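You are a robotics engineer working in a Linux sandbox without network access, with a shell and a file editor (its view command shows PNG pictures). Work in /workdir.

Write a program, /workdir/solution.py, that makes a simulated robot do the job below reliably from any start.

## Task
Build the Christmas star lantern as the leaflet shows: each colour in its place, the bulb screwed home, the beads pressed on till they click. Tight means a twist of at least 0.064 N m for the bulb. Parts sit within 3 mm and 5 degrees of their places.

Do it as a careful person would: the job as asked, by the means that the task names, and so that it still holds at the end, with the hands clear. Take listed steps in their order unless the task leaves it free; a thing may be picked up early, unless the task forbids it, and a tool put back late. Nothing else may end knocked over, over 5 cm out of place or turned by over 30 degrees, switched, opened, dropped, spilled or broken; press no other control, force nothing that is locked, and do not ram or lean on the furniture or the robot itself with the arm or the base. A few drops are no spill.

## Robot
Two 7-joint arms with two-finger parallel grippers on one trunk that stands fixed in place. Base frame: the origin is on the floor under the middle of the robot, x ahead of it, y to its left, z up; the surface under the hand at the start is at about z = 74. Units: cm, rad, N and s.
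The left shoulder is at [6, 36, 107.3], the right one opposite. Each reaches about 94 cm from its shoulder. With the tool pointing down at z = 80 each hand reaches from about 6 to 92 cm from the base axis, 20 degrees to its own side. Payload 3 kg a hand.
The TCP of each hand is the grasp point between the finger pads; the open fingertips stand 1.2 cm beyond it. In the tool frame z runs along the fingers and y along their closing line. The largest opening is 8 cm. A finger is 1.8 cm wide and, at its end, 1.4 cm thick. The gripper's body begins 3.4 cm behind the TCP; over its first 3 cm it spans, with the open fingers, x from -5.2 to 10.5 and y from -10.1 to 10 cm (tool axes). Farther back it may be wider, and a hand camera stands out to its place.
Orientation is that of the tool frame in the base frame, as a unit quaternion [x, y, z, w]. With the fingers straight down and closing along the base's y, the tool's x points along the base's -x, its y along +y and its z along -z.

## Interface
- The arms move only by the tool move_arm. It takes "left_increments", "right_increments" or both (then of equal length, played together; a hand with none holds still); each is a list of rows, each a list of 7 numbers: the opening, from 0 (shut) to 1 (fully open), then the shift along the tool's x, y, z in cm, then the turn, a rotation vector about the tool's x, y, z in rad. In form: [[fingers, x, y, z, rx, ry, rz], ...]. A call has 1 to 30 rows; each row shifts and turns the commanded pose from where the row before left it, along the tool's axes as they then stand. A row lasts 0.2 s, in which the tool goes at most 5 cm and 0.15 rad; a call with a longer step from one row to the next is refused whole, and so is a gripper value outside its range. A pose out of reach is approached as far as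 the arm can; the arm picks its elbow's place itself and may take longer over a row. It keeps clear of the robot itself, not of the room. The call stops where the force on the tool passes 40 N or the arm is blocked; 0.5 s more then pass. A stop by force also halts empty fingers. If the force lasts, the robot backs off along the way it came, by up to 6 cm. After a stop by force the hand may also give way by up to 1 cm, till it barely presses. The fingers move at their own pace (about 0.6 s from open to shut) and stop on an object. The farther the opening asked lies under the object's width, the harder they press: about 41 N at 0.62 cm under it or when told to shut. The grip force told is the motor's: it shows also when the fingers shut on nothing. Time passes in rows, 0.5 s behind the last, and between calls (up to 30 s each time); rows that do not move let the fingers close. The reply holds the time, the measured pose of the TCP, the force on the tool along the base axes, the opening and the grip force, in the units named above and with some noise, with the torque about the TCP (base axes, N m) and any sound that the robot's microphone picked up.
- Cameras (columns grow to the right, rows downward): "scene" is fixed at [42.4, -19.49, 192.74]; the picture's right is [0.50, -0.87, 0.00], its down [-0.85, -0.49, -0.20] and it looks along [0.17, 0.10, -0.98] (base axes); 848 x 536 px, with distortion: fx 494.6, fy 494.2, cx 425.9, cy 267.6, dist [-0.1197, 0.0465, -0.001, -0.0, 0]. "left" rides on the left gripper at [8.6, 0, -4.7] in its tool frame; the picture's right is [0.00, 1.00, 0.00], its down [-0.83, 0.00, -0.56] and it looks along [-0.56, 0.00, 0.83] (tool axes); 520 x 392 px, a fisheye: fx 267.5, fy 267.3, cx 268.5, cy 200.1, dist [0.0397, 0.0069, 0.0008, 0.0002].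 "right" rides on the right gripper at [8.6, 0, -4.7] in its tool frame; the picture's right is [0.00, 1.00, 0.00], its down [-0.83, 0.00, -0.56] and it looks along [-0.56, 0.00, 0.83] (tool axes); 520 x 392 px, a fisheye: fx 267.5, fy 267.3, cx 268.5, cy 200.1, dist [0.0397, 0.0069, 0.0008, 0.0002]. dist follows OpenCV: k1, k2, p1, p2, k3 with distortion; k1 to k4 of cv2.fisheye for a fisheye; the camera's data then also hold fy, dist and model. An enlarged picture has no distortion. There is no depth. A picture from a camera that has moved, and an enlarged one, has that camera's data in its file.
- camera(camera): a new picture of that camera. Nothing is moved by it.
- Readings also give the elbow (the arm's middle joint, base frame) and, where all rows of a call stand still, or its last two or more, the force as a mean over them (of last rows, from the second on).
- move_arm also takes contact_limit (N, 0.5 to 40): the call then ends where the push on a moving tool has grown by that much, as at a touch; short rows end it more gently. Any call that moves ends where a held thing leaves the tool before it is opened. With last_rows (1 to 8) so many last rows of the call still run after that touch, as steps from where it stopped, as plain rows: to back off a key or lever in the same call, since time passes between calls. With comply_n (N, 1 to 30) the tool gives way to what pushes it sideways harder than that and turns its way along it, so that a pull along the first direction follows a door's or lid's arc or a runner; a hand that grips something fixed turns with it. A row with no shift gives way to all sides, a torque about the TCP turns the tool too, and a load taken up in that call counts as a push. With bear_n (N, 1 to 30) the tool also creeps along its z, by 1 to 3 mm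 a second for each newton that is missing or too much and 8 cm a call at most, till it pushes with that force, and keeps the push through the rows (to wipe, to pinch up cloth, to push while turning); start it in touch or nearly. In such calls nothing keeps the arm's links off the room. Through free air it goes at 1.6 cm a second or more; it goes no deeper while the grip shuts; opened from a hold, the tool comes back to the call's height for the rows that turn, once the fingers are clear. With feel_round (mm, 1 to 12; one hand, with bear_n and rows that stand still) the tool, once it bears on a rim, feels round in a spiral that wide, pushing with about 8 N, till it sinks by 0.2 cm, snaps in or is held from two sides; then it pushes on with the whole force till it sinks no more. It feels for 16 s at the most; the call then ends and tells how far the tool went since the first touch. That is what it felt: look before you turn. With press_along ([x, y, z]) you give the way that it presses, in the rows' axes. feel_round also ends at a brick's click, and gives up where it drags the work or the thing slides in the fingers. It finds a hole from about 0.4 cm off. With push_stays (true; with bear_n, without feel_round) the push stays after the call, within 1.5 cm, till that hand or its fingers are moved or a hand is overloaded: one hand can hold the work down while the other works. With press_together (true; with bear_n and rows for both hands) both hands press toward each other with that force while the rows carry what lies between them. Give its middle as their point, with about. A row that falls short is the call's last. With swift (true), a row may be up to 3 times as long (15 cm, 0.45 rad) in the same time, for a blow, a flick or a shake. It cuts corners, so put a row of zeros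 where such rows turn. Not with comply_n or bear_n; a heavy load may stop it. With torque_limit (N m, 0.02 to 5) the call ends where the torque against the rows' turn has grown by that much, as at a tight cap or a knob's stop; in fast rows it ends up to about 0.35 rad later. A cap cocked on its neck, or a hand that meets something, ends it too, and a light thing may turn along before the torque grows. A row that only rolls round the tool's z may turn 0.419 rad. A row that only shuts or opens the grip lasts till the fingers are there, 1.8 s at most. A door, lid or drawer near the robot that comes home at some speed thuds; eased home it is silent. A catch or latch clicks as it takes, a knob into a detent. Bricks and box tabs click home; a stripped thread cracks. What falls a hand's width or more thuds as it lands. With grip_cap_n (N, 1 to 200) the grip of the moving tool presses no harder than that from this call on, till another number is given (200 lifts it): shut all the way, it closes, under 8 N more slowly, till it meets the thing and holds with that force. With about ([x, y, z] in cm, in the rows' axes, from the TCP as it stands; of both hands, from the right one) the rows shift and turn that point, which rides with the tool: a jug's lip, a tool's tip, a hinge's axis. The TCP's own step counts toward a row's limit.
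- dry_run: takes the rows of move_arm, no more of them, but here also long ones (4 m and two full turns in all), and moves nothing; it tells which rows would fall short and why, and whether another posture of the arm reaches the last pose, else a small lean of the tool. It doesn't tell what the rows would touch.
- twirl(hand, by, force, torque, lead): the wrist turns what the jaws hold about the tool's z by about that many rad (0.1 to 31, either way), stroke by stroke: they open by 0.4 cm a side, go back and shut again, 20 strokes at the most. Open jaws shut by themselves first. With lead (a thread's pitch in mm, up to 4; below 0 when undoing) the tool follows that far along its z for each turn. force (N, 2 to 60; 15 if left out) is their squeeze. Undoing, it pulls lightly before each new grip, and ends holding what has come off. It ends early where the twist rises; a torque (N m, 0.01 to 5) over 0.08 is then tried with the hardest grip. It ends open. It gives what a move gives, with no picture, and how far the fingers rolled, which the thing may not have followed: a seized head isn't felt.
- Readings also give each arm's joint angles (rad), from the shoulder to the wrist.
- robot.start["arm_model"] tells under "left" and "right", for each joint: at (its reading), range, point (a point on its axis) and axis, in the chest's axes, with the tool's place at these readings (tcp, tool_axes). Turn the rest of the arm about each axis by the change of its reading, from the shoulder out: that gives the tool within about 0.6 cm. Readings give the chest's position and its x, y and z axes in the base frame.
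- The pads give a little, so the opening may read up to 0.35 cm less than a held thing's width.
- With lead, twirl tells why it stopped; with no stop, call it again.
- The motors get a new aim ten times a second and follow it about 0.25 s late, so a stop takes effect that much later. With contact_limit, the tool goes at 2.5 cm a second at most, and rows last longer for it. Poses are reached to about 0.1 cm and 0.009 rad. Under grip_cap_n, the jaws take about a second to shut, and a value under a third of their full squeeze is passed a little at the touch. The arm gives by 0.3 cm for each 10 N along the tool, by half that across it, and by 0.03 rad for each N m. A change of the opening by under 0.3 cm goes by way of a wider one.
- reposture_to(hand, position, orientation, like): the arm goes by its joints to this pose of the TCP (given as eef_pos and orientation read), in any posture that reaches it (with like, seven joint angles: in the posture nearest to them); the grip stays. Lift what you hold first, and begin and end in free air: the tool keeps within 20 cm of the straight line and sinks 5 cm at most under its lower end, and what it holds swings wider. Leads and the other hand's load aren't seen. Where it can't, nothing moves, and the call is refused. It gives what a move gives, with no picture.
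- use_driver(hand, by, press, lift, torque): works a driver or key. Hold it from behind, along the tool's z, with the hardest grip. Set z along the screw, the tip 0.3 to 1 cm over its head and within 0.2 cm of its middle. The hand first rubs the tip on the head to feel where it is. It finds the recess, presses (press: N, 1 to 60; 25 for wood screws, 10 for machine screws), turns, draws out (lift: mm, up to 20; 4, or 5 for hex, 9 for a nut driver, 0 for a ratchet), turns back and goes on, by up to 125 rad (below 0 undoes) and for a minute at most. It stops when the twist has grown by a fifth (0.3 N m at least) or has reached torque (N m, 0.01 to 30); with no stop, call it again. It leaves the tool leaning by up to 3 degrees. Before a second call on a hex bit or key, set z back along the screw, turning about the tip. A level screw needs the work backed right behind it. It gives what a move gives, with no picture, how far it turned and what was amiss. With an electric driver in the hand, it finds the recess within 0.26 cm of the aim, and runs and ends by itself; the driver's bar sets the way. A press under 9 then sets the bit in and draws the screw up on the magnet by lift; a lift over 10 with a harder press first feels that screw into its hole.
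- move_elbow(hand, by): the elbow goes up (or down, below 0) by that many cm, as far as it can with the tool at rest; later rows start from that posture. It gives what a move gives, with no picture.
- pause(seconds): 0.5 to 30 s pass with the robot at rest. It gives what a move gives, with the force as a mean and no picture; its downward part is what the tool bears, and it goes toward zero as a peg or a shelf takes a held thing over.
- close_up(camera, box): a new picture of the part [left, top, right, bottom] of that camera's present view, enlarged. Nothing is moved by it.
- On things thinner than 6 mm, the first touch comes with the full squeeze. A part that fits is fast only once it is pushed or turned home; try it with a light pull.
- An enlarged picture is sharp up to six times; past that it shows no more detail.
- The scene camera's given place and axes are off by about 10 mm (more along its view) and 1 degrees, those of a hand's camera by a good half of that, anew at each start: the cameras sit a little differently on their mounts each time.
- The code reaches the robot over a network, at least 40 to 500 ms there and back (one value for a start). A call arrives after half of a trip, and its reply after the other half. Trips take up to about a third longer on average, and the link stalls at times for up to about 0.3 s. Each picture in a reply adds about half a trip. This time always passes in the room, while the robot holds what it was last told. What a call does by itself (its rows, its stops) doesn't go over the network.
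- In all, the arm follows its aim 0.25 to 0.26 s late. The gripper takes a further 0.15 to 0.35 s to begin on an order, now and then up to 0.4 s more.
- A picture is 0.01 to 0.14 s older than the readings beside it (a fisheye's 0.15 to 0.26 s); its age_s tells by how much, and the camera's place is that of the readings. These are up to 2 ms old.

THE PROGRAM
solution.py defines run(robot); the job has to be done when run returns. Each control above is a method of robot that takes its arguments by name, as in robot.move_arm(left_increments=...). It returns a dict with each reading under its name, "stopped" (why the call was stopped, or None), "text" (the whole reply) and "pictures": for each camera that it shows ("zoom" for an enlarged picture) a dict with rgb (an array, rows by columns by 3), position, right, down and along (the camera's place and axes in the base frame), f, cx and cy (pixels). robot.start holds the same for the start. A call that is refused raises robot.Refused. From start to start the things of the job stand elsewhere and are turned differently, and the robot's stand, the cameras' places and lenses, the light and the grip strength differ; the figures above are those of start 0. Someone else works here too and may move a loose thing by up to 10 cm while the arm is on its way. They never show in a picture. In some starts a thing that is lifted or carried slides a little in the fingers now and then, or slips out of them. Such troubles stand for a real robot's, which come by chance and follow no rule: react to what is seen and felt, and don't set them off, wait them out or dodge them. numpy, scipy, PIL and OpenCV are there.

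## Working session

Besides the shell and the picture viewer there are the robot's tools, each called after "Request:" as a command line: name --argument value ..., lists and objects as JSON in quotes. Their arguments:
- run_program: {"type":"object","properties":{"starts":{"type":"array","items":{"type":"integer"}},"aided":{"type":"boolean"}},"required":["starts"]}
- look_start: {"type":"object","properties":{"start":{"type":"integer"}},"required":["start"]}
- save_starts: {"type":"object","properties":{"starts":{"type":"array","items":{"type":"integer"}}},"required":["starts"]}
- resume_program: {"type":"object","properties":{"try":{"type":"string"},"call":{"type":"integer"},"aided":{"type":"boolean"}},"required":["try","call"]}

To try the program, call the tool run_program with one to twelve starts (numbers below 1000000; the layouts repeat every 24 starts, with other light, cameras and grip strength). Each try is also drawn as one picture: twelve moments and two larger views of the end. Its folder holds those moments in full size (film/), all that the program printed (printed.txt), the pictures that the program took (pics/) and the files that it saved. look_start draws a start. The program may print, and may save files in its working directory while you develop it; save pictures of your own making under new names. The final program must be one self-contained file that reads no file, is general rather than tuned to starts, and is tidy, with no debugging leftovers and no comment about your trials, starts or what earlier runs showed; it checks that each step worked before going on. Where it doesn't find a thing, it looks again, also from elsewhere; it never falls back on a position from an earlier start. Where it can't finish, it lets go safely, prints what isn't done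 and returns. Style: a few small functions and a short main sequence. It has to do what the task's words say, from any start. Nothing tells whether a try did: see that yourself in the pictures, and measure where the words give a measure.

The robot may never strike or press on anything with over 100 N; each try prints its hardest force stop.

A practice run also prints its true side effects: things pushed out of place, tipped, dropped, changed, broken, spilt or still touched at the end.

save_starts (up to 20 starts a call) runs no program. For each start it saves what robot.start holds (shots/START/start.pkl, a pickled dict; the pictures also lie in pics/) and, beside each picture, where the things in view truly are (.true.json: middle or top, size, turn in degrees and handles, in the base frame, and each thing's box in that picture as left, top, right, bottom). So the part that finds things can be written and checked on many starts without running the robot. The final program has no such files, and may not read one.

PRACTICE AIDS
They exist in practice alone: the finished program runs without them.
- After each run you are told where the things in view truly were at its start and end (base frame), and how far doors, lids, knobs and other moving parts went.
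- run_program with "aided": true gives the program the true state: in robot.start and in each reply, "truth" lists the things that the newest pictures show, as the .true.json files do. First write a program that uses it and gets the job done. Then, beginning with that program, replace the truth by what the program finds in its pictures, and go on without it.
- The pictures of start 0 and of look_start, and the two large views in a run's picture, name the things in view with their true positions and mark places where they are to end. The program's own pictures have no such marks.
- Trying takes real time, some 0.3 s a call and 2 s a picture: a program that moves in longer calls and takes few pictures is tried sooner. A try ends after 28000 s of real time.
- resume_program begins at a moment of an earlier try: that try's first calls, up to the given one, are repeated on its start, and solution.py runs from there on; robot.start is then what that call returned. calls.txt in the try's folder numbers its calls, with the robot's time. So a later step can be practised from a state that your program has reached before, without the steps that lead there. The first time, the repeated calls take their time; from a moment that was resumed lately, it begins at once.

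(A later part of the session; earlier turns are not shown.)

```bash
cd /workdir && cat src/c_table.py src/d_hand.py
```

```text
# ---------------------------------------------------------------- spotting things on the table

CELL = .2
GRID = np.stack(np.meshgrid(np.arange(28, 116, CELL), np.arange(-105, 60, CELL), indexing='ij'), -1)


def cell(places):
    index = np.rint((np.asarray(places)[..., :2] - GRID[0, 0]) / CELL).astype(int)
    return tuple(np.moveaxis(index.clip(0, np.array(GRID.shape[:2]) - 1), -1, 0))


def around(place, radius):
    row, column = cell(place)
    return cv2.circle(np.zeros(GRID.shape[:2], np.uint8), (int(column), int(row)), int(radius / CELL), 1, -1) > 0


def disc(radius, inner=-1.):
    steps = np.arange(-int(radius / CELL), int(radius / CELL) + 1) * CELL
    off = np.hypot(*np.meshgrid(steps, steps))
    return ((off <= radius) & (off >= inner)).astype(np.uint8)


def morph(mask, operation, radius):
    return cv2.morphologyEx(mask.astype(np.uint8), operation, disc(radius)) > 0


def ring_mean(mask, ring):
    kernel = disc(ring[1], ring[0]).astype(np.float32)
    return cv2.filter2D(mask.astype(np.float32), -1, kernel / kernel.sum(), borderType=cv2.BORDER_CONSTANT)


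def distance_to(mask):
    return cv2.distanceTransform((~mask).astype(np.uint8), cv2.DIST_L2, 5).clip(0, 1e4) * CELL


def hull_of_largest(mask):
    count, labels, stats, _ = cv2.connectedComponentsWithStats(mask.astype(np.uint8))
    if count < 2:
        return mask
    part = (labels == 1 + stats[1:, cv2.CC_STAT_AREA].argmax()).astype(np.uint8)
    return cv2.fillConvexPoly(part, cv2.convexHull(cv2.findNonZero(part)), 1) > 0


def sort_colours(light, red, blue):
    """Masks of the colours, from log brightness and log colour ratios measured against the wood's."""
    colours = dict(red=(red > .17) & (red > -.9 * blue), green=(red < -.2) & (blue < .05),
                   blue=(blue - red > .5) & (blue > .2), yellow=(blue < -.3) & (np.abs(red - .03) < .12))
    colours = {name: morph(mask, cv2.MORPH_CLOSE, .8) for name, mask in colours.items()}
    neutral = (np.abs(red + .06) < .15) & (blue > -.1) & (blue < .33)
    white, steel = neutral & (light > .33), neutral & (blue - red > .09)
    grey = morph(white | ((blue - red > .09) & (red > -.25) & (blue - red < .6)), cv2.MORPH_CLOSE, .4)
    return dict(colours, white=white, grey=grey, pale=white | (steel & (light > .1)),
                gold=((blue < -.12) & (np.abs(red) < .2)) | (light > .3),
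                any=(np.hypot(red, blue) > .13) | (light > .33) | steel)


class TopView:
    """A wide picture laid out on the grid, with its colours sorted."""

    def __init__(self, view, level, wood):
        self.eye, self.level = view.T[:3, 3], level
        points = np.dstack([GRID, np.full(GRID.shape[:2], level + 1.2)])
        spots = view.project(points).astype(np.float32)
        rays = (points - self.eye) / norm(points - self.eye, axis=-1, keepdims=True)
        self.slant = np.arccos(-rays[..., 2])
        coarse = points[::4, ::4]
        covered = hidden(coarse.reshape(-1, 3), self.eye, view.fingers).reshape(coarse.shape[:2])
        covered = cv2.resize(covered.astype(np.float32), GRID.shape[1::-1]) > .1
        self.seen = view.shows(points) & ~covered & (self.slant < 1.1) & (rays @ view.T[:3, 2] > .58)
        rgb = cv2.remap(cv2.GaussianBlur(view.rgb.astype(np.float32), (0, 0), .7), spots, None, cv2.INTER_LINEAR)
        rgb = cv2.GaussianBlur(np.log(rgb + 8), (0, 0), .7)
        tones = np.dstack([rgb.mean(2), rgb[..., 0] - rgb[..., 1], rgb[..., 2] - rgb[..., 1]])
        tones -= np.median(tones[self.seen & wood if (self.seen & wood).sum() > 500 else self.seen], axis=0)
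        light, red, blue = tones.transpose(2, 0, 1)
        plain = self.seen & (np.hypot(red, blue) < .09) & (np.abs(light) < .4)
        weight = cv2.GaussianBlur(plain.astype(np.float32), (0, 0), 20) + .01
        light = light - cv2.GaussianBlur(light * plain, (0, 0), 20) / weight
        self.colours = {name: mask & self.seen for name, mask in sort_colours(light, red, blue).items()}
        self.bare = plain & ~self.colours['any']

    def spot(self, kind, allowed):
        """Places, with scores, where a thing of that kind seems to stand; and where one would show."""
        mask, seen = self.colours[kind.colour], ring_mean(self.seen, kind.core)
        shown = (seen > (.75 if kind.radius > 10 else .95)) & (self.slant < 1.)
        halo = self.colours['any'] if kind.colour in ('white', 'grey') else mask
        score = ring_mean(mask, kind.core) / (seen + 1e-3) - ring_mean(halo, kind.halo)
        score = cv2.GaussianBlur(score * shown * allowed, (0, 0), 1.)
        peaks = (score == maximum_filter(score, int(2 * kind.core[1] / CELL) + 5)) & (score > kind.least)
        height = self.eye[2] - self.level
        places = self.eye[:2] + (GRID[peaks] - self.eye[:2]) * (height - kind.level) / (height - 1.2)
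        return sorted(zip(places, score[peaks]), key=lambda found: -found[1]), shown


def footprint(kind, place):
    if kind is HOOP:
        return around(place, 13.2) & ~around(place, 8.5)
    return around(place, kind.core[1] + 1.3)


class Table:
    """What the wide pictures have shown of the table and of the things on it."""

    def __init__(self):
        self.level = 74.
        self.wood, self.paper, self.leaflet, self.clutter, self.lantern = np.zeros((5, *GRID.shape[:2]), bool)
        self.top = around((65, -20), 30)
        self.slant = np.full(GRID.shape[:2], 2.)
        self.sightings = {kind: [] for kind in KINDS}

    def note(self, views):
        tops = [TopView(view, self.level, self.top & ~self.leaflet) for view in views]
        for top in tops:
            self.wood |= morph(top.bare, cv2.MORPH_OPEN, 1.)
            self.paper |= morph(top.colours['white'], cv2.MORPH_OPEN, .6)
        self.top = hull_of_largest(morph(morph(self.wood, cv2.MORPH_CLOSE, .4), cv2.MORPH_OPEN, 1.6))
        sheet = hull_of_largest(self.paper & ~self.wood & np.maximum.accumulate(self.top))
        if sheet.any() and np.ptp(GRID[sheet], axis=0).max() > 25:
            self.leaflet = sheet
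        for top in tops:
            self.note_things(top)

    def note_things(self, top):
        fresh = top.seen & (top.slant < np.maximum(self.slant + .1, .7))
        self.slant[fresh], self.clutter[fresh] = top.slant[fresh], top.colours['any'][fresh]
        allowed = self.top & (distance_to(self.leaflet) > 1.5)
        for kind in KINDS:
            found, shown = top.spot(kind, allowed)
            judged = fresh & morph(shown, cv2.MORPH_ERODE, .8)
            new = [sighting for sighting in found if judged[cell(sighting[0])]]
            old = [sighting for sighting in self.sightings[kind] if not judged[cell(sighting[0])]]
            self.sightings[kind] = []
            for place, score in new + old:
                if allowed[cell(place)]:
                    self.sightings[kind].append((place, score))
                    allowed &= ~footprint(kind, place)
            allowed &= ~self.lantern

    def near(self, kind, place):
        """Where a thing of that kind was seen close to the place, if one was."""
        spots = sorted((spot for spot, _ in self.sightings[kind]), key=lambda spot: norm(spot - place[:2]))
        return np.array([*spots[0], self.level]) if spots and norm(spots[0] - place[:2]) < 4 else None

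    def strike(self, kind, place):
        self.sightings[kind] = [found for found in self.sightings[kind] if norm(found[0] - place[:2]) > kind.radius + .7]


# ---------------------------------------------------------------- the hands

DOWN = np.diag([-1., 1., -1., 1.])
BODY = np.r_[box((-3.2, 3.2), np.linspace(-10, 10, 11), [-3.4]), box((-5.2, 5.5, 8, 10.5), (-2.5, 0, 2.5), [-3.4])]
FULL_GRIP = 200


def tool_pose(place, yaw, lean=0., toward=0.):
    """Fingers down; a lean swings their tips toward the given heading."""
    return twist([*place, *polar(lean, toward - PI / 2)]) @ pose(yaw=yaw) @ DOWN


def finger_corners(width):
    half = np.r_[box((-.9, .9), (width / 2, width / 2 + 1.4), [1.2]), box((-1.2, 1.2), (width / 2, width / 2 + 3.3), [-3.4])]
    return half, half * [1, -1, 1]


class Hand:
    """An arm with its gripper and its camera."""

    def __init__(self, robot, side):
        self.robot, self.side, self.sign = robot, side, 1 if side == 'left' else -1
        self.shoulder = np.array([6, 36 * self.sign, 107.3])
        self.mount, self.opening, self.clicked = np.eye(4), 8., False
        self.kind, self.held = None, None   # what the fingers hold, and its pose in the tool frame
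        self.read(robot.start)
        self.aim, self.camera = self.T, inv(self.T) @ stated_pose(robot.start['pictures'][side])

    def read(self, reply):
        place, turn, self.width = (reply[f'{self.side}_{key}'] for key in ('eef_pos', 'orientation', 'gripper_width'))
        self.reply, self.T = reply, pose(place, axes=Rotation.from_quat(turn).as_matrix())
        self.clicked |= bool(re.search('heard:.*(snap|click)', reply.get('text', '')))
        return reply

    def bearing(self, place):
        """Distance and heading of a place from the shoulder."""
        x, y = place[:2] - self.shoulder[:2]
        return np.hypot(x, y), np.arctan2(y, x)

    def stance(self, T):
        """Place, lean and yaw of a tool pose, the yaw unwrapped round the middle of the wrist's range."""
        yaw, middle = heading(T @ DOWN), self.bearing(T[:3, 3])[1] - self.sign * PI / 4
        return np.r_[untwist(T @ DOWN @ pose(yaw=-yaw))[:5], middle + wrap(yaw - middle)]

    def slack(self, T):
        """How much farther the arm could stretch in that pose."""
        outward = polar(1, self.bearing(T[:3, 3])[1])
        outward -= (outward @ T[:3, 2]) * T[:3, 2]
        return 71.9 - norm(T[:3, 3] - 20.7 * T[:3, 2] - 8.8 * outward / norm(outward) - self.shoulder)

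    def strain(self, T):
        """How awkward a pose is: near 0 with the camera toward the shoulder, huge past the arm's limits."""
        turn = -self.sign * (self.stance(T)[5] - self.bearing(T[:3, 3])[1])
        return .05 * (turn - .3) ** 2 + 200 * max(0, turn - 3.1, -1.55 - turn) ** 2 + 3 * max(0, 1.5 - self.slack(T)) ** 2

    def between(self, start, end, step):
        """Tool poses a row apart that lead from one pose to the other."""
        a, b = self.stance(start), self.stance(end)
        count = max(1, norm(b[:3] - a[:3]) / step, (norm(b[3:5] - a[3:5]) + abs(b[5] - a[5])) / .14)
        return [twist([*s[:5], 0]) @ pose(yaw=s[5]) @ DOWN for s in np.linspace(a, b, int(np.ceil(count)) + 1)[1:]]

    def play(self, steps, **options):
        """Sends rows to the arm; returns why it stopped, if it did."""
        rows = [[self.opening / 8, *map(float, step)] for step in steps]
        for first in range(0, len(rows), 30):
            reply = self.robot.move_arm(**{self.side + '_increments': rows[first:first + 30]}, **options)
            if self.read(reply)['stopped']:
                self.aim = self.T
                return reply['stopped']

    def steps(self, targets, step):
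        steps = []
        for target in targets:
            for T in self.between(self.aim, target, step):
                steps.append(untwist(inv(self.aim) @ T))
                self.aim = T
        return steps

    def miss(self):
        return norm(self.T[:3, 3] - self.aim[:3, 3])

    def move(self, *targets, step=4., rest=2):
        for _ in range(3):
            stopped = self.play(self.steps(targets, step) + [np.zeros(6)] * rest)
            if self.miss() > .35:
                self.read(self.robot.pause(seconds=.6))
            if stopped or self.miss() <= .35:
                break
            self.aim, targets = self.T, targets[-1:]
        if stopped or norm(self.T[:3, 3] - targets[-1][:3, 3]) > 1.:
            raise Trouble(f'the {self.side} arm did not get there: {stopped or "out of reach"}')

    def feel(self, *targets, force=5., step=.15):
        """Goes slowly through the poses; tells whether it met something on the way."""
        return bool(self.play(self.steps(targets, step) + [np.zeros(6)], contact_limit=force))

    def settle(self, target, points):
        """Corrects the aim till the points that ride with the tool stand where they would at the target."""
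        for _ in range(3):
            off = apply(target, points) - apply(self.T, points)
            if norm(off[:, :2], axis=1).max() < .06:
                break
            self.move(pose(.7 * off.mean(0)) @ self.aim, rest=1)

    def search(self, force, width):
        """Bears down and feels round for the way in."""
        self.play([np.zeros(6)] * 2, bear_n=force, feel_round=width)
        self.aim = self.T

    def grip(self, opening, force=FULL_GRIP):
        self.opening = float(np.clip(opening, 0, 8))
        self.play([np.zeros(6)], grip_cap_n=force)

    def holds(self):
        return self.kind is not None and self.kind.width - .5 < self.width < self.kind.width + .25

    def load(self):
        """The pose of the held thing."""
        return self.T @ self.held

    def let_go(self, rise=4.5):
        self.kind = None
        if self.opening == 0:
            self.grip(self.width + 1.)
        self.move(raised(self.aim, rise))

    def twirl(self, by):
        """Turns the bulb between the fingers; tells whether its twist rose."""
        self.read(self.robot.twirl(hand=self.side, by=by, force=15, torque=.075, lead=2.5 * np.sign(by)))
        self.aim, self.opening = self.T, self.width
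        return bool(self.reply['stopped'])

    def twist_felt(self, readings):
        """The mean torque on the wrist about the upright."""
        return np.mean([self.read(self.robot.pause(seconds=.5))[self.side + '_wrist_torque'][2] for _ in range(readings)])

    def view(self, picture):
        self.T = stated_pose(picture) @ inv(self.camera)
        shape = Shape().solid(box((-3, 3), (-11, 11), (-3.2, -9)))
        for corners in finger_corners(self.width):
            shape.solid(corners + .12 * np.sign(corners - corners.mean(0)))
        return View(picture, self.mount, [(shape, self.T)])

    def look(self):
        return self.view(self.robot.camera(camera=self.side)['pictures'][self.side])

    def close_up(self, points):
        """An enlarged picture that takes in the points."""
        lens = self.robot.start['pictures'][self.side]
        spots, size = pixels(lens, apply(inv(self.T @ self.camera @ self.mount), points)), np.array(lens['rgb'].shape[1::-1])
        span = np.clip(np.ptp(spots, axis=0).max(), 90, 340)
        corner = ((spots.min(0) + spots.max(0) - span) / 2).clip(0, size - span)
        reply = self.robot.close_up(camera=self.side, box=[int(n) for n in (*corner, *(corner + span))])
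        return self.view(reply['pictures']['zoom'])

    def lookout(self, place, z, back=8.):
        """An upright pose at height z with the place well in view."""
        distance, yaw = self.bearing(place)
        return tool_pose(polar(min(distance - back, 73), yaw, z) + self.shoulder * [1, 1, 0], yaw)
```

```bash
cd /workdir && cat src/e_builder.py src/f_build.py
```

```text
# ---------------------------------------------------------------- looking and getting about

SURVEY = [('right', 48, -30), ('right', 64, -35), ('right', 48, -62), ('left', 48, 0), ('left', 66, 14), ('left', 48, 27)]
SECOND_SURVEY = [('right', 40, -12), ('right', 62, -14), ('right', 62, -60), ('right', 42, -75),
                 ('left', 62, 0), ('left', 64, 34), ('left', 40, 18)]
PARKING = {'left': (36, 50), 'right': (44, -56)}
HIGH, DOME_TOP, CLUTTER_TOP, LEAFLET_TOP = 34., 8.3, 4.3, 29.
MOUNT_SPREAD = np.array([.6, .6, 1., .012, .012, .012])
GOOD_FIT, FAIR_FIT = .55, .45


def cylinder(place, radius, height):
    return np.r_[circle(radius, 0, count=12), circle(radius, height, count=12)] + place


def fit_mounts(sights):
    """The frame's pose and the cameras' mounts that agree best with fits (hand, view, pose) of the frame."""
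    marks = np.r_[circle(PIN_RING, RIM_TOP, count=10), circle(5, 1, count=5), circle(PIN_RING, PIN_TOP, count=5)]

    def misfit(x):
        mounts = {'left': twist(x[4:10]), 'right': twist(x[10:])}
        offsets = [pixels(view.picture, apply(inv(view.stated @ mounts[hand.side]) @ pose(x[:3], x[3]), marks))
                   - view.project(apply(T, marks)) for hand, view, T in sights]
        return np.r_[np.ravel(offsets), .3 * x[4:] / np.tile(MOUNT_SPREAD, 2)]

    first = sights[0][2]
    best = least_squares(misfit, np.r_[first[:3, 3], heading(first), np.zeros(12)], x_scale='jac')
    if np.sqrt(np.mean(best.fun ** 2)) > .7:
        raise Trouble('the views of the frame disagree')
    return pose(best.x[:3], best.x[3]), twist(best.x[4:10]), twist(best.x[10:])


def turn_to_loop(frame, views):
    """The frame's pose, turned by fifths so that its x axis points at the hanging loop."""
    def match(T, view):
        rows = outline(LOOP, T, view, [(FRAME.shape, frame)])
        strength = edge_strength(view, rows, 2)[1].max(1) if len(rows) > 15 else np.zeros(1)
        return np.mean(strength / (strength + 3))

    scores = [np.mean([match(frame @ pose(yaw=turn), view) for view in views]) for turn in FIFTHS]
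    if max(scores) < sorted(scores)[-2] + .12:
        raise Trouble('the loop of the frame was not made out')
    return frame @ pose(yaw=FIFTHS[np.argmax(scores)])


class Bench:
    """The robot at its table: it knows where things are and gets the hands about among them."""

    def __init__(self, robot):
        self.robot, self.table = robot, Table()
        self.left, self.right = Hand(robot, 'left'), Hand(robot, 'right')
        self.frame, self.built, self.surveys = None, [], 0

    def lantern(self):
        """Shapes and poses of what is built so far."""
        return [(kind.shape, self.frame @ seat) for kind, seat in self.built]

    def has(self, kind):
        return any(kind is built for built, _ in self.built)

    def domes(self):
        if self.has(DOME):
            return [self.frame[:2, 3]]
        return [place for place, _ in self.table.sightings[DOME]]

    def obstacles(self, spare=None):
        """Pairs of a map of signed distances and a height; clutter counts only if a region is spared."""
        masks = [(self.table.leaflet, LEAFLET_TOP), *((around(place, 1.), DOME_TOP) for place in self.domes())]
        if spare is not None:
            masks.append((morph(self.table.clutter & self.table.top, cv2.MORPH_OPEN, .4) & ~spare, CLUTTER_TOP))
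        return [(distance_to(mask) - distance_to(~mask), self.table.level + top) for mask, top in masks if mask.any()]

    @staticmethod
    def room(points, obstacles):
        return min([field[cell(points[points[:, 2] < top])].min(initial=99.) for field, top in obstacles], default=99.)

    def cost(self, hand, T, opening, obstacles):
        points = apply(T, np.concatenate([BODY, *finger_corners(opening)]))
        return hand.strain(T) + sum(max(0, 2.5 - self.room(points, [obstacle])) ** 2 for obstacle in obstacles)

    def route(self, hand, start, end, load):
        """Waypoints between two poses that keep the hand, and the points of its load, off the leaflet."""
        leaflet, points = self.obstacles()[:int(self.table.leaflet.any())], np.r_[BODY, load]
        need = min(3., *(self.room(apply(T, points), leaflet) for T in (start, end))) - .3

        def shortfall(way):
            path = [T for a, b in zip(way, way[1:]) for T in hand.between(a, b, 2.)]
            return max(0, need - min(self.room(apply(T, points), leaflet) for T in path))

        def drawn_back(T, x):
            return pose((min(0, x - T[0, 3]), 0, 0)) @ T

        ways = [[start, end]] + [[start, drawn_back(start, x), drawn_back(end, x), end] for x in range(80, 45, -5)]
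        return min(ways, key=shortfall)

    def travel(self, hand, goal):
        """Up, across and down to a pose, as low as the things on the way allow."""
        kind, load = hand.kind, np.concatenate(finger_corners(hand.opening))
        if kind:
            load = np.r_[load, apply(hand.held, circle(kind.radius, 0))]
        way = self.route(hand, hand.aim, goal, load)
        swept = np.concatenate([apply(T, load)[:, :2] for a, b in zip(way, way[1:]) for T in hand.between(a, b, 2.)])
        near_dome = kind is not DOME and any(norm(swept - place, axis=1).min() < 8 for place in self.domes())
        floor = self.table.level + 1. + (DOME_TOP if near_dome or not kind else CLUTTER_TOP)
        way = [raised(T, max(0, floor - apply(T, load)[:, 2].min())) for T in way]
        hand.move(*way, goal, step=3. if kind else 4.5)

    def use(self, hand):
        """Parks the other hand, so that this one has the table to itself."""
        other = self.left if hand is self.right else self.right
        place = np.array([*PARKING[other.side], self.table.level + HIGH])
        if norm(other.aim[:3, 3] - place) > 1:
            self.travel(other, tool_pose(place, other.bearing(place)[1]))
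        return hand

    def survey(self):
        """Looks over the whole table, each time from other places than the time before."""
        views = []
        for side, x, y in (SURVEY, SECOND_SURVEY)[self.surveys % 2]:
            hand = self.use(getattr(self, side))
            self.travel(hand, tool_pose((x, y, self.table.level + HIGH), 0))
            views.append(hand.look())
        self.surveys += 1
        self.table.slant[:] = 2.
        self.table.note(views)

    def sighting(self, kind):
        """The likeliest place of a thing of that kind."""
        for _ in range(2):
            if not self.table.sightings[kind]:
                self.survey()
        if not self.table.sightings[kind]:
            raise Trouble(f'no {kind.name} in sight')
        return np.array([*max(self.table.sightings[kind], key=lambda found: found[1])[0], self.table.level])

    def frame_view(self, hand, place, turn=0., lean=-.35, distance=28.):
        """A close-up of the whole frame."""
        yaw = hand.bearing(place)[1] + turn
        T = tool_pose((0, 0, 0), yaw, lean, yaw)
        self.travel(hand, pose(place - apply(T @ hand.camera, distance * UP)) @ T)
        return hand.close_up(cylinder(place, 14.5, 2))

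    def sight_frame(self, hand, view, place, like, spread):
        """Fits the frame, which may wear the hoop, turned by fifths to the heading 'like' if there is one."""
        kind, level = (HOOP, RIM_TOP) if self.has(HOOP) else (FRAME, 0.)
        T = raised(fit_any_turn(kind, place + level * UP, view)[0], -level)
        if like is not None:
            T = T @ pose(yaw=FIFTH * round((heading(like) - heading(T)) / FIFTH))
        T, score = fit(FRAME.shape, T, [view], spread, [(kind.shape, T @ seat) for kind, seat in self.built], rounds=4)
        if score < (FAIR_FIT if self.built else GOOD_FIT):
            self.table.sightings[kind] = []
            raise Trouble('the frame was not made out')
        return hand, view, T

    def calibrate(self):
        """Finds the frame, and from several views of it how the cameras sit on the hands."""
        place, spread = self.sighting(FRAME), np.array([.5, .5, .8, .02, .02, .02])
        hand = self.use(self.left)
        self.travel(hand, hand.lookout(place, self.table.level + 26, 13))
        sights = [self.sight_frame(hand, hand.close_up(cylinder(place, 15.5, 2)), place, None, spread)]
        hand = self.use(self.right)
        for angle in ((-1.1, .1, 31), (1.3, 0, 31), ()):
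            sights.append(self.sight_frame(hand, self.frame_view(hand, place, *angle), place, sights[0][2], spread))
        frame, self.left.mount, self.right.mount = fit_mounts(sights)
        self.table.level = frame[2, 3]
        self.set_frame(turn_to_loop(frame, [View(view.picture, hand.mount, view.fingers) for hand, view, _ in sights]))

    def set_frame(self, T):
        self.frame, self.table.lantern = T, around(T[:2, 3], 13.2)

    def check_frame(self, view, others=(), play=.1):
        """Follows a small shift of the frame; tells whether it was found."""
        T, score = fit(FRAME.shape, self.frame, [view], sliding(play, .08 * play), [*self.lantern(), *others])
        if score > FAIR_FIT:
            self.set_frame(T)
        return score > FAIR_FIT

    def locate_frame(self):
        """Measures the frame from above, after a search if it has been moved; returns the view."""
        hand = self.use(self.right)
        view = self.frame_view(hand, self.frame[:3, 3])
        if self.check_frame(view, play=.4):
            return view
        self.table.lantern[:] = False
        self.survey()
        place, hand = self.sighting(HOOP if self.has(HOOP) else FRAME), self.use(self.right)
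        views = [self.frame_view(hand, place, *angle) for angle in ((1.3, 0, 31), ())]
        self.set_frame(turn_to_loop(self.sight_frame(hand, views[1], place, self.frame, sliding(.2, .02))[2], views))
        return views[1]

    def hand_for(self, place):
        right, left = self.right.bearing(place)[0], self.left.bearing(place)[0]
        return self.right if right < max(77.5, left) else self.left

    def find(self, kind):
        """Goes and measures a loose thing of that kind; returns the hand that is over it and its pose."""
        for _ in range(6):
            place = self.sighting(kind)
            hand = self.use(self.hand_for(place))
            obstacles = self.obstacles()
            poses = [hand.lookout(place, self.table.level + 18 + kind.radius, back) for back in (6, 9, 12, 15)]
            self.travel(hand, min(poses, key=lambda T: round(self.cost(hand, T, 8, obstacles), 1)))
            self.table.note([hand.look()])
            place = self.table.near(kind, place)
            if place is not None:
                T, score = fit_any_turn(kind, place, hand.close_up(cylinder(place, kind.radius + 1.2, kind.height)))
                if score > GOOD_FIT:
                    return hand, T
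                self.table.strike(kind, place)
        raise Trouble(f'no {kind.name} was made out')


# ---------------------------------------------------------------- handling the parts

TURNS = np.arange(0, 2 * PI, PI / 18)
HELD_SPREAD = np.array([.25, .06, .25, .02, .1, .08])


def grip_force(kind):
    return 20 if kind is BULB else FULL_GRIP


def gape(kind):
    return kind.width + 1.7


def grasps(hand, kind, T):
    """Tool poses in which the thing can be taken."""
    if kind is HOOP:
        spots = [fifth + side * PI / 10 for fifth in FIFTHS for side in (-1, 1)]
        return [T @ tool_pose(polar(10.8, spot, kind.hold), spot + side * PI / 2) for spot in spots for side in (-1, 1)]
    place = apply(T, kind.hold * UP)
    upright = [T @ tool_pose(kind.hold * UP, yaw) for yaw in TURNS]
    if hand.slack(upright[0]) > 2:
        return upright
    outward = hand.bearing(place)[1]
    leaning = [tool_pose(place + .35 * lean * UP, outward + PI, lean, outward) for lean in np.arange(.1, .81, .1)]
    return [next((grasp for grasp in leaning if hand.slack(grasp) > 2), leaning[-1])]


def equivalents(kind, goal):
    turns = np.arange(0, 2 * PI - .01, kind.period) if kind.period else TURNS
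    return [goal @ pose(yaw=turn) for turn in turns]


class Builder(Bench):
    """Takes the parts and puts them into the frame."""

    origin = None       # where the part in hand was taken from
    stray = None        # the pose of a part that was let go of in the frame and is not in its seat

    def plan(self, hand, kind, T, goals):
        """The handiest grasp (as the thing's pose in the tool) and the goal that goes with it."""
        here, there = self.obstacles(around(T[:2, 3], kind.radius + .8)), self.obstacles()
        options = []
        for grasp in grasps(hand, kind, T):
            held, taking = inv(grasp) @ T, self.cost(hand, grasp, gape(kind), here)
            options += [(taking + self.cost(hand, goal @ inv(held), gape(kind), there), held, goal) for goal in goals]
        return min(options, key=lambda option: option[0])[1:]

    def pick(self, hand, kind, T, held):
        """Takes a thing that stands at about T, after a last look from close by."""
        hand.opening = gape(kind)
        self.travel(hand, raised(T @ inv(held), 4.5))
        view = hand.close_up(cylinder(T[:3, 3], kind.radius + 1, kind.height))
        T, score = fit(kind.shape, T, [view], sliding(.2, .04 * bool(kind.period)))
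        if score < FAIR_FIT:
            raise Trouble(f'the {kind.name} is no longer there')
        grasp = T @ inv(held)
        hand.move(raised(grasp, kind.height - kind.hold + 1.8))
        if hand.feel(grasp, step=.3) and hand.T[2, 3] > grasp[2, 3] + .3:
            raise Trouble(f'the fingers met something at the {kind.name}')
        hand.grip(0, grip_force(kind))
        held = inv(hand.T) @ T
        hand.kind, hand.held = kind, held if kind is HOOP else pose((0, -apply(held, kind.hold * UP)[1], 0)) @ held
        if not hand.holds():
            raise Trouble(f'the fingers did not get the {kind.name}')
        self.origin = T
        self.table.strike(kind, T[:2, 3])

    def carry(self, hand, goal, height):
        """Carries a thing to that height over its goal and sees how it sits in the fingers; returns the view."""
        kind = hand.kind
        self.travel(hand, raised(goal, height) @ inv(hand.held))
        if not hand.holds():
            raise Trouble(f'the {kind.name} slipped out')
        view = hand.close_up(np.r_[apply(hand.load(), cylinder(0, kind.radius + .8, kind.height)), cylinder(goal[:3, 3], 5.5, 0)])
        spread = HELD_SPREAD * [1, 1, 1, 1, 1, bool(kind.period)]
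        T, score = fit_near_or_far(kind.shape, hand.load(), view, spread, pivot=hand.T)
        if score > .35:
            hand.held = inv(hand.T) @ T
        return view

    def put_down(self, hand, goal):
        self.carry(hand, goal, 2.2)
        hand.move(raised(goal, .7) @ inv(hand.held))
        hand.feel(raised(goal, -.15) @ inv(hand.held), force=2.5, step=.08)
        self.table.sightings[hand.kind].append((goal[:2, 3], 2.))
        hand.let_go()

    def free_place(self, kind):
        """A roomy bare place on the table that both hands reach with ease."""
        room = distance_to(~self.table.top | morph(self.table.clutter, cv2.MORPH_OPEN, .4) | (self.table.slant > 1))
        reach = np.maximum(*(norm(GRID - hand.shoulder[:2], axis=-1) for hand in (self.left, self.right)))
        merit = np.minimum(room, kind.radius + 4) - .02 * reach - np.maximum(0, reach - 74) - (GRID[..., 0] < 42) * 9
        return np.array([*GRID.reshape(-1, 2)[merit.argmax()], self.table.level])

    def fetch(self, kind):
        """Finds a thing of that kind, first moved to a free place if the right hand cannot take it from above."""
        for _ in range(4):
            hand, T = self.find(kind)
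            if hand is self.right and any(hand.slack(G) > 1.9 and tilt(G @ DOWN) < .05 for G in grasps(hand, kind, T)):
                return T
            place = self.free_place(kind)
            held, goal = self.plan(hand, kind, T, [pose(place, heading(T) + turn) for turn in TURNS[::3]])
            self.pick(hand, kind, T, held)
            self.put_down(hand, goal)
        raise Trouble(f'the {kind.name} could not be brought within reach')

    def shortfall(self, hand, seat):
        off = untwist(inv(self.frame @ seat) @ hand.load())
        note('  off', off)
        return off[2]

    def lower(self, hand, seat):
        """Carries the part over its seat and feels it down; tells whether it went in."""
        def over(z, inset=0.):
            return self.frame @ seat @ pose((-inset, 0, z - seat[2, 3])) @ inv(hand.held)

        kind, way = hand.kind, WAYS[hand.kind]
        view = self.carry(hand, self.frame @ seat, way.hover - seat[2, 3])
        if not self.check_frame(view, [(kind.shape, hand.load())]):
            raise Trouble('the frame is no longer where it was')
        entry = over(way.entry, way.inset)
        hand.move(over(way.hover, way.inset), raised(entry, .5), step=1.5, rest=1)
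        if hand.feel(entry):
            return False
        hand.settle(entry, apply(hand.held, circle(min(kind.radius, 2), 0, count=8)))
        self.shortfall(hand, seat)
        fix = hand.aim @ inv(entry)
        path = [over(1.75, way.inset), over(1.6, .03)] * bool(way.inset) + [over(seat[2, 3] + way.end)]
        hand.feel(*(fix @ T for T in path), step=.1)
        if self.shortfall(hand, seat) > way.short:
            hand.search(8, 2.5)
        return self.shortfall(hand, seat) < way.short and hand.holds()

    def screw_home(self, hand):
        """Twirls the bulb in, then twists on in small steps till the wrist feels that it is tight."""
        start = hand.aim
        if not any(hand.twirl(25) for _ in range(2)):
            raise Trouble('the bulb does not take in its thread')
        hand.move(pose(hand.aim[:3, 3], axes=start[:3, :3]))
        idle = hand.twist_felt(8)
        hand.grip(0, grip_force(BULB))
        for _ in range(16):
            hand.move(hand.aim @ pose(yaw=.03), rest=1)
            felt = hand.twist_felt(2) - idle
            note('  twist', felt)
            if felt > .07:
                felt = hand.twist_felt(8) - idle
                note('  twist8', felt)
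                if felt > TIGHT:
                    return
        raise Trouble('the bulb does not get tight')

    def press_on(self, hand, seat):
        for force in (20., 30.):
            hand.feel(raised(hand.aim, -self.shortfall(hand, seat) - force / 25), force=force, step=.1)
            note('  clicked', hand.clicked)
            if hand.clicked:
                return
        raise Trouble('the bead does not click')

    def sits(self, kind, seat, view):
        """Tells whether the view shows the part in its seat, and notes where it lies if it does not."""
        goal, spread = self.frame @ seat, np.array([.2, .2, .3, .08, .08, .04 * bool(kind.period)])
        T, score = fit_near_or_far(kind.shape, goal, view, spread, [(FRAME.shape, self.frame), *self.lantern()])
        off = untwist(inv(goal) @ T)
        note(f'sits {kind.name} {score:.2f} {off}')
        seated = score > FAIR_FIT and norm(off[:2]) < WAYS[kind].play and abs(off[2]) < .22 and norm(off[3:]) < .07
        self.stray = T if score > FAIR_FIT and not seated else None
        return seated

    def verify(self, hand, kind, seat):
        goal = self.frame @ seat
        view = hand.close_up(cylinder(goal[:3, 3], max(6.5, kind.radius + 1), kind.height))
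        if not (self.check_frame(view, [(kind.shape, goal)]) and self.sits(kind, seat, view)):
            if not self.sits(kind, seat, self.locate_frame()):
                raise Trouble(f'the {kind.name} is not in its seat')

    def install(self, kind, seat):
        T = self.fetch(kind) if self.stray is None else self.stray
        hand, self.stray = self.use(self.right), None
        held, goal = self.plan(hand, kind, T, equivalents(kind, self.frame @ seat))
        seat = inv(self.frame) @ goal
        self.pick(hand, kind, T, held)
        hand.clicked = False
        if not any(self.lower(hand, seat) for _ in range(3)):
            raise Trouble(f'the {kind.name} does not go in')
        hand.kind = None
        if kind is BULB:
            self.screw_home(hand)
        if kind is BEAD:
            self.press_on(hand, seat)
        hand.let_go()
        if kind is BULB:
            self.locate_frame()
        self.verify(hand, kind, seat)
        self.built.append((kind, seat))

    def recover(self):
        """Empties the hands and looks where the frame is."""
        for hand in (self.left, self.right):
            if hand.holds():
                self.put_down(hand, self.origin)
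            elif hand.aim[2, 3] < self.table.level + 12:
                hand.let_go()
            hand.kind = None
        if self.frame is not None:
            self.locate_frame()

    def persist(self, step, *arguments):
        """Does a step, again and again if mishaps get in its way."""
        for attempt in range(ATTEMPTS):
            try:
                if attempt:
                    self.recover()
                return step(*arguments)
            except Trouble as trouble:
                note('TROUBLE', trouble)
                print(f'Mishap: {trouble}.')
        raise Trouble('too many mishaps')

    def withdraw(self):
        for hand in (self.left, self.right):
            if hand.holds():
                self.put_down(hand, self.origin)
            elif hand.opening == 0:
                hand.let_go()
        self.use(self.left)
        self.use(self.right)


@dataclass
class Way:
    """How a part goes into its seat; 'hover' and 'entry' are heights of its foot in the frame."""
    hover: float
    entry: float
    short: float = .3       # it is in when it stands less than this over its seat
    end: float = -.1        # how far over its seat it is guided
    inset: float = 0.       # it passes the rim this much nearer the middle
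    play: float = .28       # how far off it may sit


ATTEMPTS, TIGHT = 5, .105
WAYS = {REFLECTOR: Way(3.4, 2.6, .5, .3), BULB: Way(3.6, 2.6, 1.05), POINT: Way(4.2, 2.4),
        **dict.fromkeys((GREEN, BLUE, YELLOW), Way(4.6, 2.5, inset=.2)),
        DOME: Way(6.2, 2.2), HOOP: Way(5.2, 4.5), BEAD: Way(5.2, 4.5, .6)}
STEPS = [(REFLECTOR, pose(FLOOR * UP)), (BULB, pose(UP)),
         *((POINT, pose(polar(6.12, turn, FLOOR), turn)) for turn in FIFTHS),
         *((kind, pose(polar(7.745, turn, FLOOR), turn))
           for kind, turn in zip((GREEN, BLUE, YELLOW, BLUE, GREEN), FIFTHS + FIFTH / 2)),
         (DOME, pose(FLOOR * UP, FIFTH / 2)), (HOOP, pose(RIM_TOP * UP)),
         *((BEAD, pose(polar(PIN_RING, turn, RIM_TOP + HOOP_TOP))) for turn in FIFTHS)]
```

```bash
cd /workdir && cat src/z_dev.py dev/mk.sh dev/main_full.py dev/lg.sh dev/lib.py; cat /tmp/main.py
```

```text
# ================================================================ DEV ONLY
import pickle, time, traceback, sys, os
np.set_printoptions(precision=3, suppress=True, linewidth=200)
DEV = dict(n=0, calls=0, t=0., robot=None, log=open('log.txt', 'w'), fits=[], depth=0, b=None)


def note(*a):
    print(f"[{DEV['calls']} {DEV['t']:.0f}s]", *a, file=DEV['log'], flush=True)


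class Spy:
    def __init__(self, robot):
        self._r, self.start, self.Refused = robot, robot.start, robot.Refused

    def __getattr__(self, name):
        f = getattr(self._r, name)

        def call(**k):
            r = f(**k)
            DEV['calls'] += 1
            DEV['t'] = r.get('t', DEV['t'])
            DEV['truth'] = r.get('truth')
            extra = [l for l in r['text'].split('\n') if not l.startswith(('left_', 'right_', 't:', 'chest', 'left joints', 'right joints', 'stops so far'))]
            extra = ' '.join(extra).replace('the force on the tool changed by as much as was asked', 'TOUCH').replace("; the commanded pose now lies on the row's line, as far along as the tool got", '')
            if extra and name not in ('camera', 'close_up'):
                note('  !', name, extra[:300], [x for x in r if x not in self.start] if name == 'twirl' else '')
            return r
        return call


_fit, _any, _way = fit, fit_any_turn, fit_any_way


def _record(what, shape, guess, view, T, score, others, spread=None, pivot=None):
    name = next((k.name for k in KINDS if k.shape is shape), '?')
    DEV['n'] += 1
    fr = sys._getframe(2)
    while fr.f_code.co_name in ('<genexpr>', 'fit_near_or_far'):
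        fr = fr.f_back
    who = fr.f_code.co_name
    note(f"  {what}#{DEV['n']} {who} {name} {score:.2f} at", T[:3, 3].round(2), 'moved', untwist(inv(guess) @ T))
    im = view.rgb.copy()
    for u in view.project(outline(shape, T, view, others)[:, :3]):
        cv2.circle(im, (int(round(u[0] * 8)), int(round(u[1] * 8))), 6, (0, 255, 0), -1, cv2.LINE_AA, 3)
    cv2.putText(im, f"{DEV['n']} {who} {name} {score:.2f}", (4, 16), 0, .55, (255, 255, 0), 1, cv2.LINE_AA)
    cv2.imwrite(f"fit{DEV['n']:03d}.jpg", im[..., ::-1], [1, 85])
    pic = {k: v for k, v in view.picture.items() if k != 'rgb'}
    sh = {id(k.shape): k.name for k in KINDS}
    DEV['fits'].append(dict(n=DEV['n'], call=view.call, who=who, name=name, guess=guess, T=T, score=score, pic=pic, mount=inv(view.stated) @ view.T, spread=spread, pivot=pivot,
                            tool=view.tool, width=view.width, others=[(sh.get(id(s)), X) for s, X in others]))


def fit(shape, guess, view, spread, others=(), pivot=None, rounds=3):
    T, score = _fit(shape, guess, view, spread, others, pivot, rounds)
    if not DEV['depth']:
        _record('fit', shape, guess, view[0], T, score, others, spread, pivot)
    return T, score


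def fit_any_turn(kind, place, view):
    DEV['depth'] += 1
    T, score = _any(kind, place, view)
    DEV['depth'] -= 1
    _record('any', kind.shape, pose(place), view, T, score, ())
    return T, score


def fit_any_way(kind, place, radius, views, others=()):
    DEV['depth'] += 1
    T, score = _way(kind, place, radius, views, others)
    DEV['depth'] -= 1
    for view in views:
        _record('way', kind.shape, pose(place), view, T, score, others, radius)
    note('  tilt', tilt(T))
    return T, score


_view, _move, _feel, _grip, _note = Hand.view, Hand.move, Hand.feel, Hand.grip, Table.note


def view_(self, picture):
    v = _view(self, picture)
    v.call, v.tool, v.width = DEV['calls'], self.T, self.width
    if picture.get('model') == 'fisheye':
        DEV['fits'].append(dict(who='wide', call=v.call, pic={k: x for k, x in picture.items() if k != 'rgb'}, mount=self.mount, tool=self.T, width=self.width))
    return v


def move_(self, *t, **k):
    try:
        _move(self, *t, **k)
    finally:
        note('  move', self.side[0], self.stance(t[-1]).round(2), 'err', untwist(inv(t[-1]) @ self.T), 'w', self.width)


def feel_(self, *t, **k):
    r = _feel(self, *t, **k)
    note('  feel', self.side[0], k, r, 'err', untwist(inv(t[-1]) @ self.T), 'F', self.reply[self.side + '_force'], 'w', self.width)
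    return r


def grip_(self, *a, **k):
    _grip(self, *a, **k)
    note('  grip', self.side[0], a, 'w', self.width, self.reply[self.side + '_gripper_force'], 'F', self.reply[self.side + '_force'])


def note_(self, views):
    _note(self, views)
    note('  seen', ' '.join(f"{k.name[:3]}:" + ','.join(f'({p[0]:.0f} {p[1]:.0f} {s:.1f})' for p, s in v) for k, v in self.sightings.items() if v))
    if len(views) > 1:
        im = np.zeros((*GRID.shape[:2], 3), np.uint8)
        best = np.full(GRID.shape[:2], 9.)
        for v in views:
            tv = TopView(v, self.level, self.top)
            r = cv2.remap(v.rgb, v.project(np.dstack([GRID, np.full(GRID.shape[:2], 75.2)])).astype(np.float32), None, 1)
            m = tv.seen & (tv.slant < best)
            im[m], best[m] = r[m], tv.slant[m]
        for m, c in ((self.top, (255, 255, 255)), (self.leaflet, (255, 0, 255))):
            cv2.drawContours(im, cv2.findContours(m.astype(np.uint8), cv2.RETR_LIST, cv2.CHAIN_APPROX_NONE)[0], -1, c, 1)
        for k, l in self.sightings.items():
            for p, sc in l:
                cv2.putText(im, f'{k.name[:3]}{sc:.1f}', tuple(int(c) for c in cell(p)[::-1]), 0, .4, (0, 255, 255))
        cv2.imwrite(f"survey{DEV['calls']:03d}.jpg", im[..., ::-1])


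Hand.view, Hand.move, Hand.feel, Hand.grip, Table.note = view_, move_, feel_, grip_, note_


def dump_state(b):
    st = dict(table=(b.table.level, np.packbits([b.table.wood, b.table.paper, b.table.leaflet, b.table.clutter, b.table.top])),
              frame=b.frame, mounts=(b.left.mount, b.right.mount), built=[(k.name, s) for k, s in b.built],
              sightings={k.name: list(v) for k, v in b.table.sightings.items()})
    DEV.setdefault('states', {})[DEV['calls']] = st


def finish():
    pickle.dump(dict(fits=DEV['fits'], states=DEV.get('states')), open('fits.pkl', 'wb'))


def restore(robot, blob):
    import base64, zlib
    st = pickle.loads(zlib.decompress(base64.b64decode(blob)))
    spy = Spy(robot)
    start = dict(spy.pause(seconds=.5))
    start['pictures'] = {s: spy.camera(camera=s)['pictures'][s] for s in ('left', 'right')}
    spy.start = start
    b = Builder(spy)
    kinds = {k.name: k for k in KINDS}
    t = b.table
    t.level = st['table'][0]
    t.wood, t.paper, t.leaflet, t.clutter, t.top = np.unpackbits(st['table'][1])[:5 * GRID[..., 0].size].reshape(5, *GRID.shape[:2]) > 0
    t.slant[:] = .8
    b.frame, (b.left.mount, b.right.mount) = st['frame'], st['mounts']
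    b.built = [(kinds[k], s) for k, s in st['built']]
    t.sightings = {kinds[k]: v for k, v in st['sightings'].items()}
    b.surveys = 1
    for h in (b.left, b.right):
        h.opening = 0 if start[h.side + '_gripper_force'] > 5 else h.width
    return b, st


def snap(b, label, view):
    pic = {k: v for k, v in view.picture.items() if k != 'rgb'}
    DEV['fits'].append(dict(who='snap', label=label, call=view.call, pic=pic, mount=inv(view.stated) @ view.T, tool=view.tool, width=view.width, truth=DEV['truth'],
                            frame=b.frame, built=[(k.name, s) for k, s in b.built]))


def drop(b, kind, place, z=5.3):
    hand, T = b.right, b.fetch(kind)
    held, goal = b.plan(hand, kind, T, [pose(place, heading(T) + t) for t in TURNS[::3]])
    b.pick(hand, kind, T, held)
    b.travel(hand, raised(goal, z) @ inv(hand.held))
    hand.let_go()
    b.travel(hand, hand.lookout(place, b.table.level + 24, 9))
    snap(b, kind.name, hand.look())
    snap(b, kind.name, hand.close_up(cylinder(place, kind.radius + 6, 3)))
    note('DROPPED', kind.name, place.round(1), [(t['centre'], t['tilt']) for t in DEV['truth'] if kind.name.endswith(t['name']) or t['name'].endswith(kind.name)])
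    snap(b, kind.name, b.frame_view(hand, b.frame[:3, 3]))
#!/bin/bash
cd /workdir && cat src/[a-z]_*.py ${1:-/tmp/main.py} > solution.py && cd /tmp && python3 -c "exec(open('/workdir/solution.py').read())" && wc -l /workdir/solution.py


def run(robot):
    b = Builder(Spy(robot))
    try:
        b.survey()
        b.persist(b.calibrate)
        note('frame', untwist(b.frame), untwist(b.left.mount), untwist(b.right.mount))
        for kind, seat in STEPS:
            dump_state(b)
            note('=====', kind.name)
            b.persist(b.install, kind, seat)
        b.withdraw()
        b.locate_frame()
        print('DONE', DEV['t'])
    except Exception:
        note(traceback.format_exc())
        print(traceback.format_exc()[-300:])
    finish()
#!/bin/bash
# cleaned log
grep -v ' seen ' /workdir/runs/$1/log.txt | sed 's/stops so far: [0-9]*, the hardest at [0-9]* N//; s/  */ /g; s/stopped in row/row/; s/(right hand)//; s/; the commanded pose.*one//' | grep -v '! [a-z_]* *$' | cut -c1-${W:-160}
import pickle,json,time,glob,sys,os
for _f in sorted(glob.glob('/workdir/src/[a-y]_*.py')): exec(compile(open(_f).read(),_f,'exec'))
np.set_printoptions(precision=3,suppress=True,linewidth=170)
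def fingers0(T,w):
    s=Shape()
    for sg in(1,-1): s.solid(np.r_[box((-1.1,1.1),(sg*(w/2-.1),sg*(w/2+1.7)),(1.4,)),box((-1.5,1.5),(sg*(w/2-.1),sg*(w/2+3.5)),(-3.6,))])
    s.solid(box((-3,3),(-11,11),(-3.2,-9))); return [(s,T)]
def draw(view,things,others=(),im=None,col=(0,255,0)):
    im=view.rgb.copy() if im is None else im
    for sh,T in things:
        r=outline(sh,T,view,others)
        for u in view.project(r[:,:3]): cv2.circle(im,(int(round(u[0]*8)),int(round(u[1]*8))),6,col,-1,cv2.LINE_AA,3)
    return im
def mont(ims,cols,path='/tmp/m.png',size=None):
    if size: ims=[cv2.resize(i,None,fx=size/max(i.shape),fy=size/max(i.shape),interpolation=cv2.INTER_AREA) for i in ims]
    h=max(i.shape[0] for i in ims);w=max(i.shape[1] for i in ims)
    ims=[np.pad(i,((0,h-i.shape[0]),(0,w-i.shape[1]),(0,0))) for i in ims]
    while len(ims)%cols: ims.append(np.zeros_like(ims[0]))
    cv2.imwrite(path,np.vstack([np.hstack(ims[i:i+cols]) for i in range(0,len(ims),cols)])[...,::-1])
def truth(s):
    return json.load(open(f'/workdir/shots/{s}/pics/000_scene.true.json'))['things']+json.load(open(f'/workdir/shots/{s}/pics/000_left.true.json'))['things']+json.load(open(f'/workdir/shots/{s}/pics/000_right.true.json'))['things']
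def table_pic(tb,views):
    im=np.zeros((*GRID.shape[:2],3),np.uint8); best=np.full(GRID.shape[:2],9.)
    for v in views:
        tv=TopView(v,tb.level,tb.top); r=cv2.remap(v.rgb,v.project(np.dstack([GRID,np.full(GRID.shape[:2],75.2)])).astype(np.float32),None,1)
        m=tv.seen&(tv.slant<best); im[m]=r[m]; best[m]=tv.slant[m]
    for m,c in((tb.top,(255,255,255)),(tb.leaflet,(255,0,255)),(tb.clutter&tb.top,(0,90,255))):
        cv2.drawContours(im,cv2.findContours(m.astype(np.uint8),cv2.RETR_LIST,cv2.CHAIN_APPROX_NONE)[0],-1,c,1)
    for k,l in tb.sightings.items():
        for p,sc in l: cv2.putText(im,f'{k.name[:3]}{sc:.1f}',tuple(int(c) for c in cell(p)[::-1]),0,.4,(0,255,255))
    return im
if os.path.exists('/tmp/m.png'): os.remove('/tmp/m.png')
KN={k.name:k for k in KINDS}
class Run:
    def __init__(s,d):
        s.d=d=glob.glob(f'/workdir/runs/{d}')[0]; x=pickle.load(open(d+'/fits.pkl','rb')); s.fits=x['fits']; s.states=x['states']
        calls=[int(l.split()[0]) for l in open(d+'/calls.txt') if l.split()[-1] in('camera','close_up')]
        files=sorted((f for f in glob.glob(d+'/pics/*.png') if not os.path.basename(f).startswith('000')),key=lambda f:int(os.path.basename(f).split('_')[0]))
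        s.files=dict(zip(calls,files))
    def rgb(s,call): return cv2.imread(s.files[call])[...,::-1].copy()
    def fit(s,n): return next(f for f in s.fits if f.get('n')==n)
    def jpg(s,n): return cv2.imread(f'{s.d}/fit{n:03d}.jpg')[...,::-1].copy()
    def view(s,f):
        h=Hand.__new__(Hand); h.width=f['width']; h.mount=f['mount']; pic=dict(f['pic'],rgb=s.rgb(f['call'])); h.camera=inv(f['tool'])@stated_pose(pic)
        return h.view(pic)
    def others(s,f): return [(KN[n].shape,T) for n,T in f['others']]


def geometry(b):
    for kind, seat in STEPS[12:14]:
        b.persist(b.install, kind, seat)
    hand = b.use(b.right)
    P = np.array([74., -55., b.table.level])
    out = hand.bearing(P)[1]
    for opening, yaw, lean in [(4.5, 0, 0), (2.8, 0, 0), (0.3, 0, 0)] + [(3, 0, l) for l in (.3, .45, .6, .75, .9)] + [(3, PI, l) for l in (.4, .7, .9, 1.1, 1.3)]:
        hand.opening = opening
        T = tool_pose(P, out + yaw, lean, out)
        guess = max(1.3, -apply(pose(axes=T[:3, :3]), BODY)[:, 2].min())
        try:
            hand.move(raised(hand.aim, 6), raised(T, 12), raised(T, guess + 2))
            touched = hand.feel(raised(T, .5), force=3., step=.08)
            note('GEOM', opening, round(yaw, 1), lean, touched, 'height %.2f' % (hand.T[2, 3] - 74), 'model %.2f' % guess, 'tilt %.2f' % tilt(hand.T @ DOWN), hand.reply['right_force'], hand.reply['right_wrist_torque'])
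        except Trouble as e:
            note('GEOM', lean, e)


def bulb(b):
    hand, (kind, seat) = b.right, STEPS[1]
    T = b.fetch(kind)
    held, goal = b.plan(hand, kind, T, equivalents(kind, b.frame @ seat))
    seat = inv(b.frame) @ goal
    b.pick(hand, kind, T, held)
    b.lower(hand, seat)
    start = hand.aim

    def state(label, n=8):
        q = [hand.read(b.robot.pause(seconds=.5))['right_wrist_torque'][2] for _ in range(n)]
        F = hand.reply['right_force']
        hand.look()
        t = {x['name']: x for x in DEV['truth']}
        note('BULB', label, 'hand %.1f' % np.degrees(heading(hand.T @ DOWN)), 'bulb', t['bulb']['yaw'], t['bulb']['centre'][2], 'frame', t['lantern frame']['yaw'], 'tq %.3f sd %.3f' % (np.mean(q), np.std(q)), F)
    state('start')
    for _ in range(3):
        r = hand.twirl(25)
        state('twirl')
        if r:
            break
    hand.move(pose(hand.aim[:3, 3], axes=start[:3, :3]))
    state('open')
    hand.grip(0, 20)
    state('grip')
    for i in range(13):
        hand.move(hand.aim @ pose(yaw=.03), rest=1)
        state('in')
    hand.grip(3.8)
    state('open')
    hand.grip(0, 20)
    state('grip')
    for i in range(14):
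        hand.move(hand.aim @ pose(yaw=-.03), rest=1)
        state('out')


def drops1(b):
    F = b.frame
    drop(b, BULB, b.free_place(BULB))
    for i in range(2):
        drop(b, BEAD, b.free_place(BEAD) + [0, 0, 0])
        b.table.note([b.right.look()])
    b.persist(b.install, *STEPS[2])
    b.persist(b.install, *STEPS[3])
    drop(b, REFLECTOR, apply(F, polar(7, 2.9)))
    drop(b, POINT, apply(F, polar(9, 4.5)))
    drop(b, GREEN, apply(F, polar(7.5, .9)))
    drop(b, BEAD, apply(F, polar(1.5, 1)))


def drops2(b):
    F = b.frame
    drop(b, BULB, apply(F, polar(6, 3.)))
    for step in STEPS[2:4] + STEPS[7:9]:
        b.persist(b.install, *step)
    drop(b, YELLOW, apply(F, polar(10, 4.6)))
    drop(b, DOME, apply(F, polar(5, 1.)))


def drops3(b):
    F = b.frame
    for step in STEPS[2:4] + STEPS[7:9] + STEPS[12:14]:
        b.persist(b.install, *step)
    for r, a in ((7.5, .3), (9.3, 1.), (3, 1.8), (11, 2.2), (12, 5.)):
        drop(b, BEAD, apply(F, polar(r, a)), 9.3 if r < 8 else 5.3)


def run(robot):
    b = Builder(Spy(robot))
    x, y = [t['centre'][:2] for t in robot.start['truth'] if t['name'] == 'lantern frame'][0]
    try:
        b.survey()
        b.persist(b.calibrate)
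        {72.0: geometry, 63.7: bulb, 67.6: bulb, 66.3: drops1, 68.6: drops2, 66.4: drops3}[x](b)
    except Exception:
        note(traceback.format_exc())
        print(traceback.format_exc()[-300:])
    finish()
```

```bash
cd /workdir && ls start0/pics; ls runs/012_start100 | head -30; ls runs/012_start100/film
```

```text
000_left.json
000_left.png
000_right.json
000_right.png
000_scene.json
000_scene.png
calls.txt
film
film.png
fit001.jpg
fit002.jpg
fit003.jpg
fit004.jpg
fit005.jpg
fit006.jpg
fit007.jpg
fit008.jpg
fit009.jpg
fit010.jpg
fit011.jpg
fit012.jpg
fit013.jpg
fit014.jpg
fit015.jpg
fit016.jpg
fit017.jpg
fit018.jpg
fit019.jpg
fit020.jpg
fit021.jpg
fit022.jpg
fit023.jpg
fit024.jpg
fit025.jpg
fit026.jpg
fit027.jpg
00_0s.png
01_23s.png
02_81s.png
03_108s.png
04_155s.png
05_250s.png
06_355s.png
07_442s.png
08_615s.png
09_762s.png
10_996s.png
11_1087s.png
```

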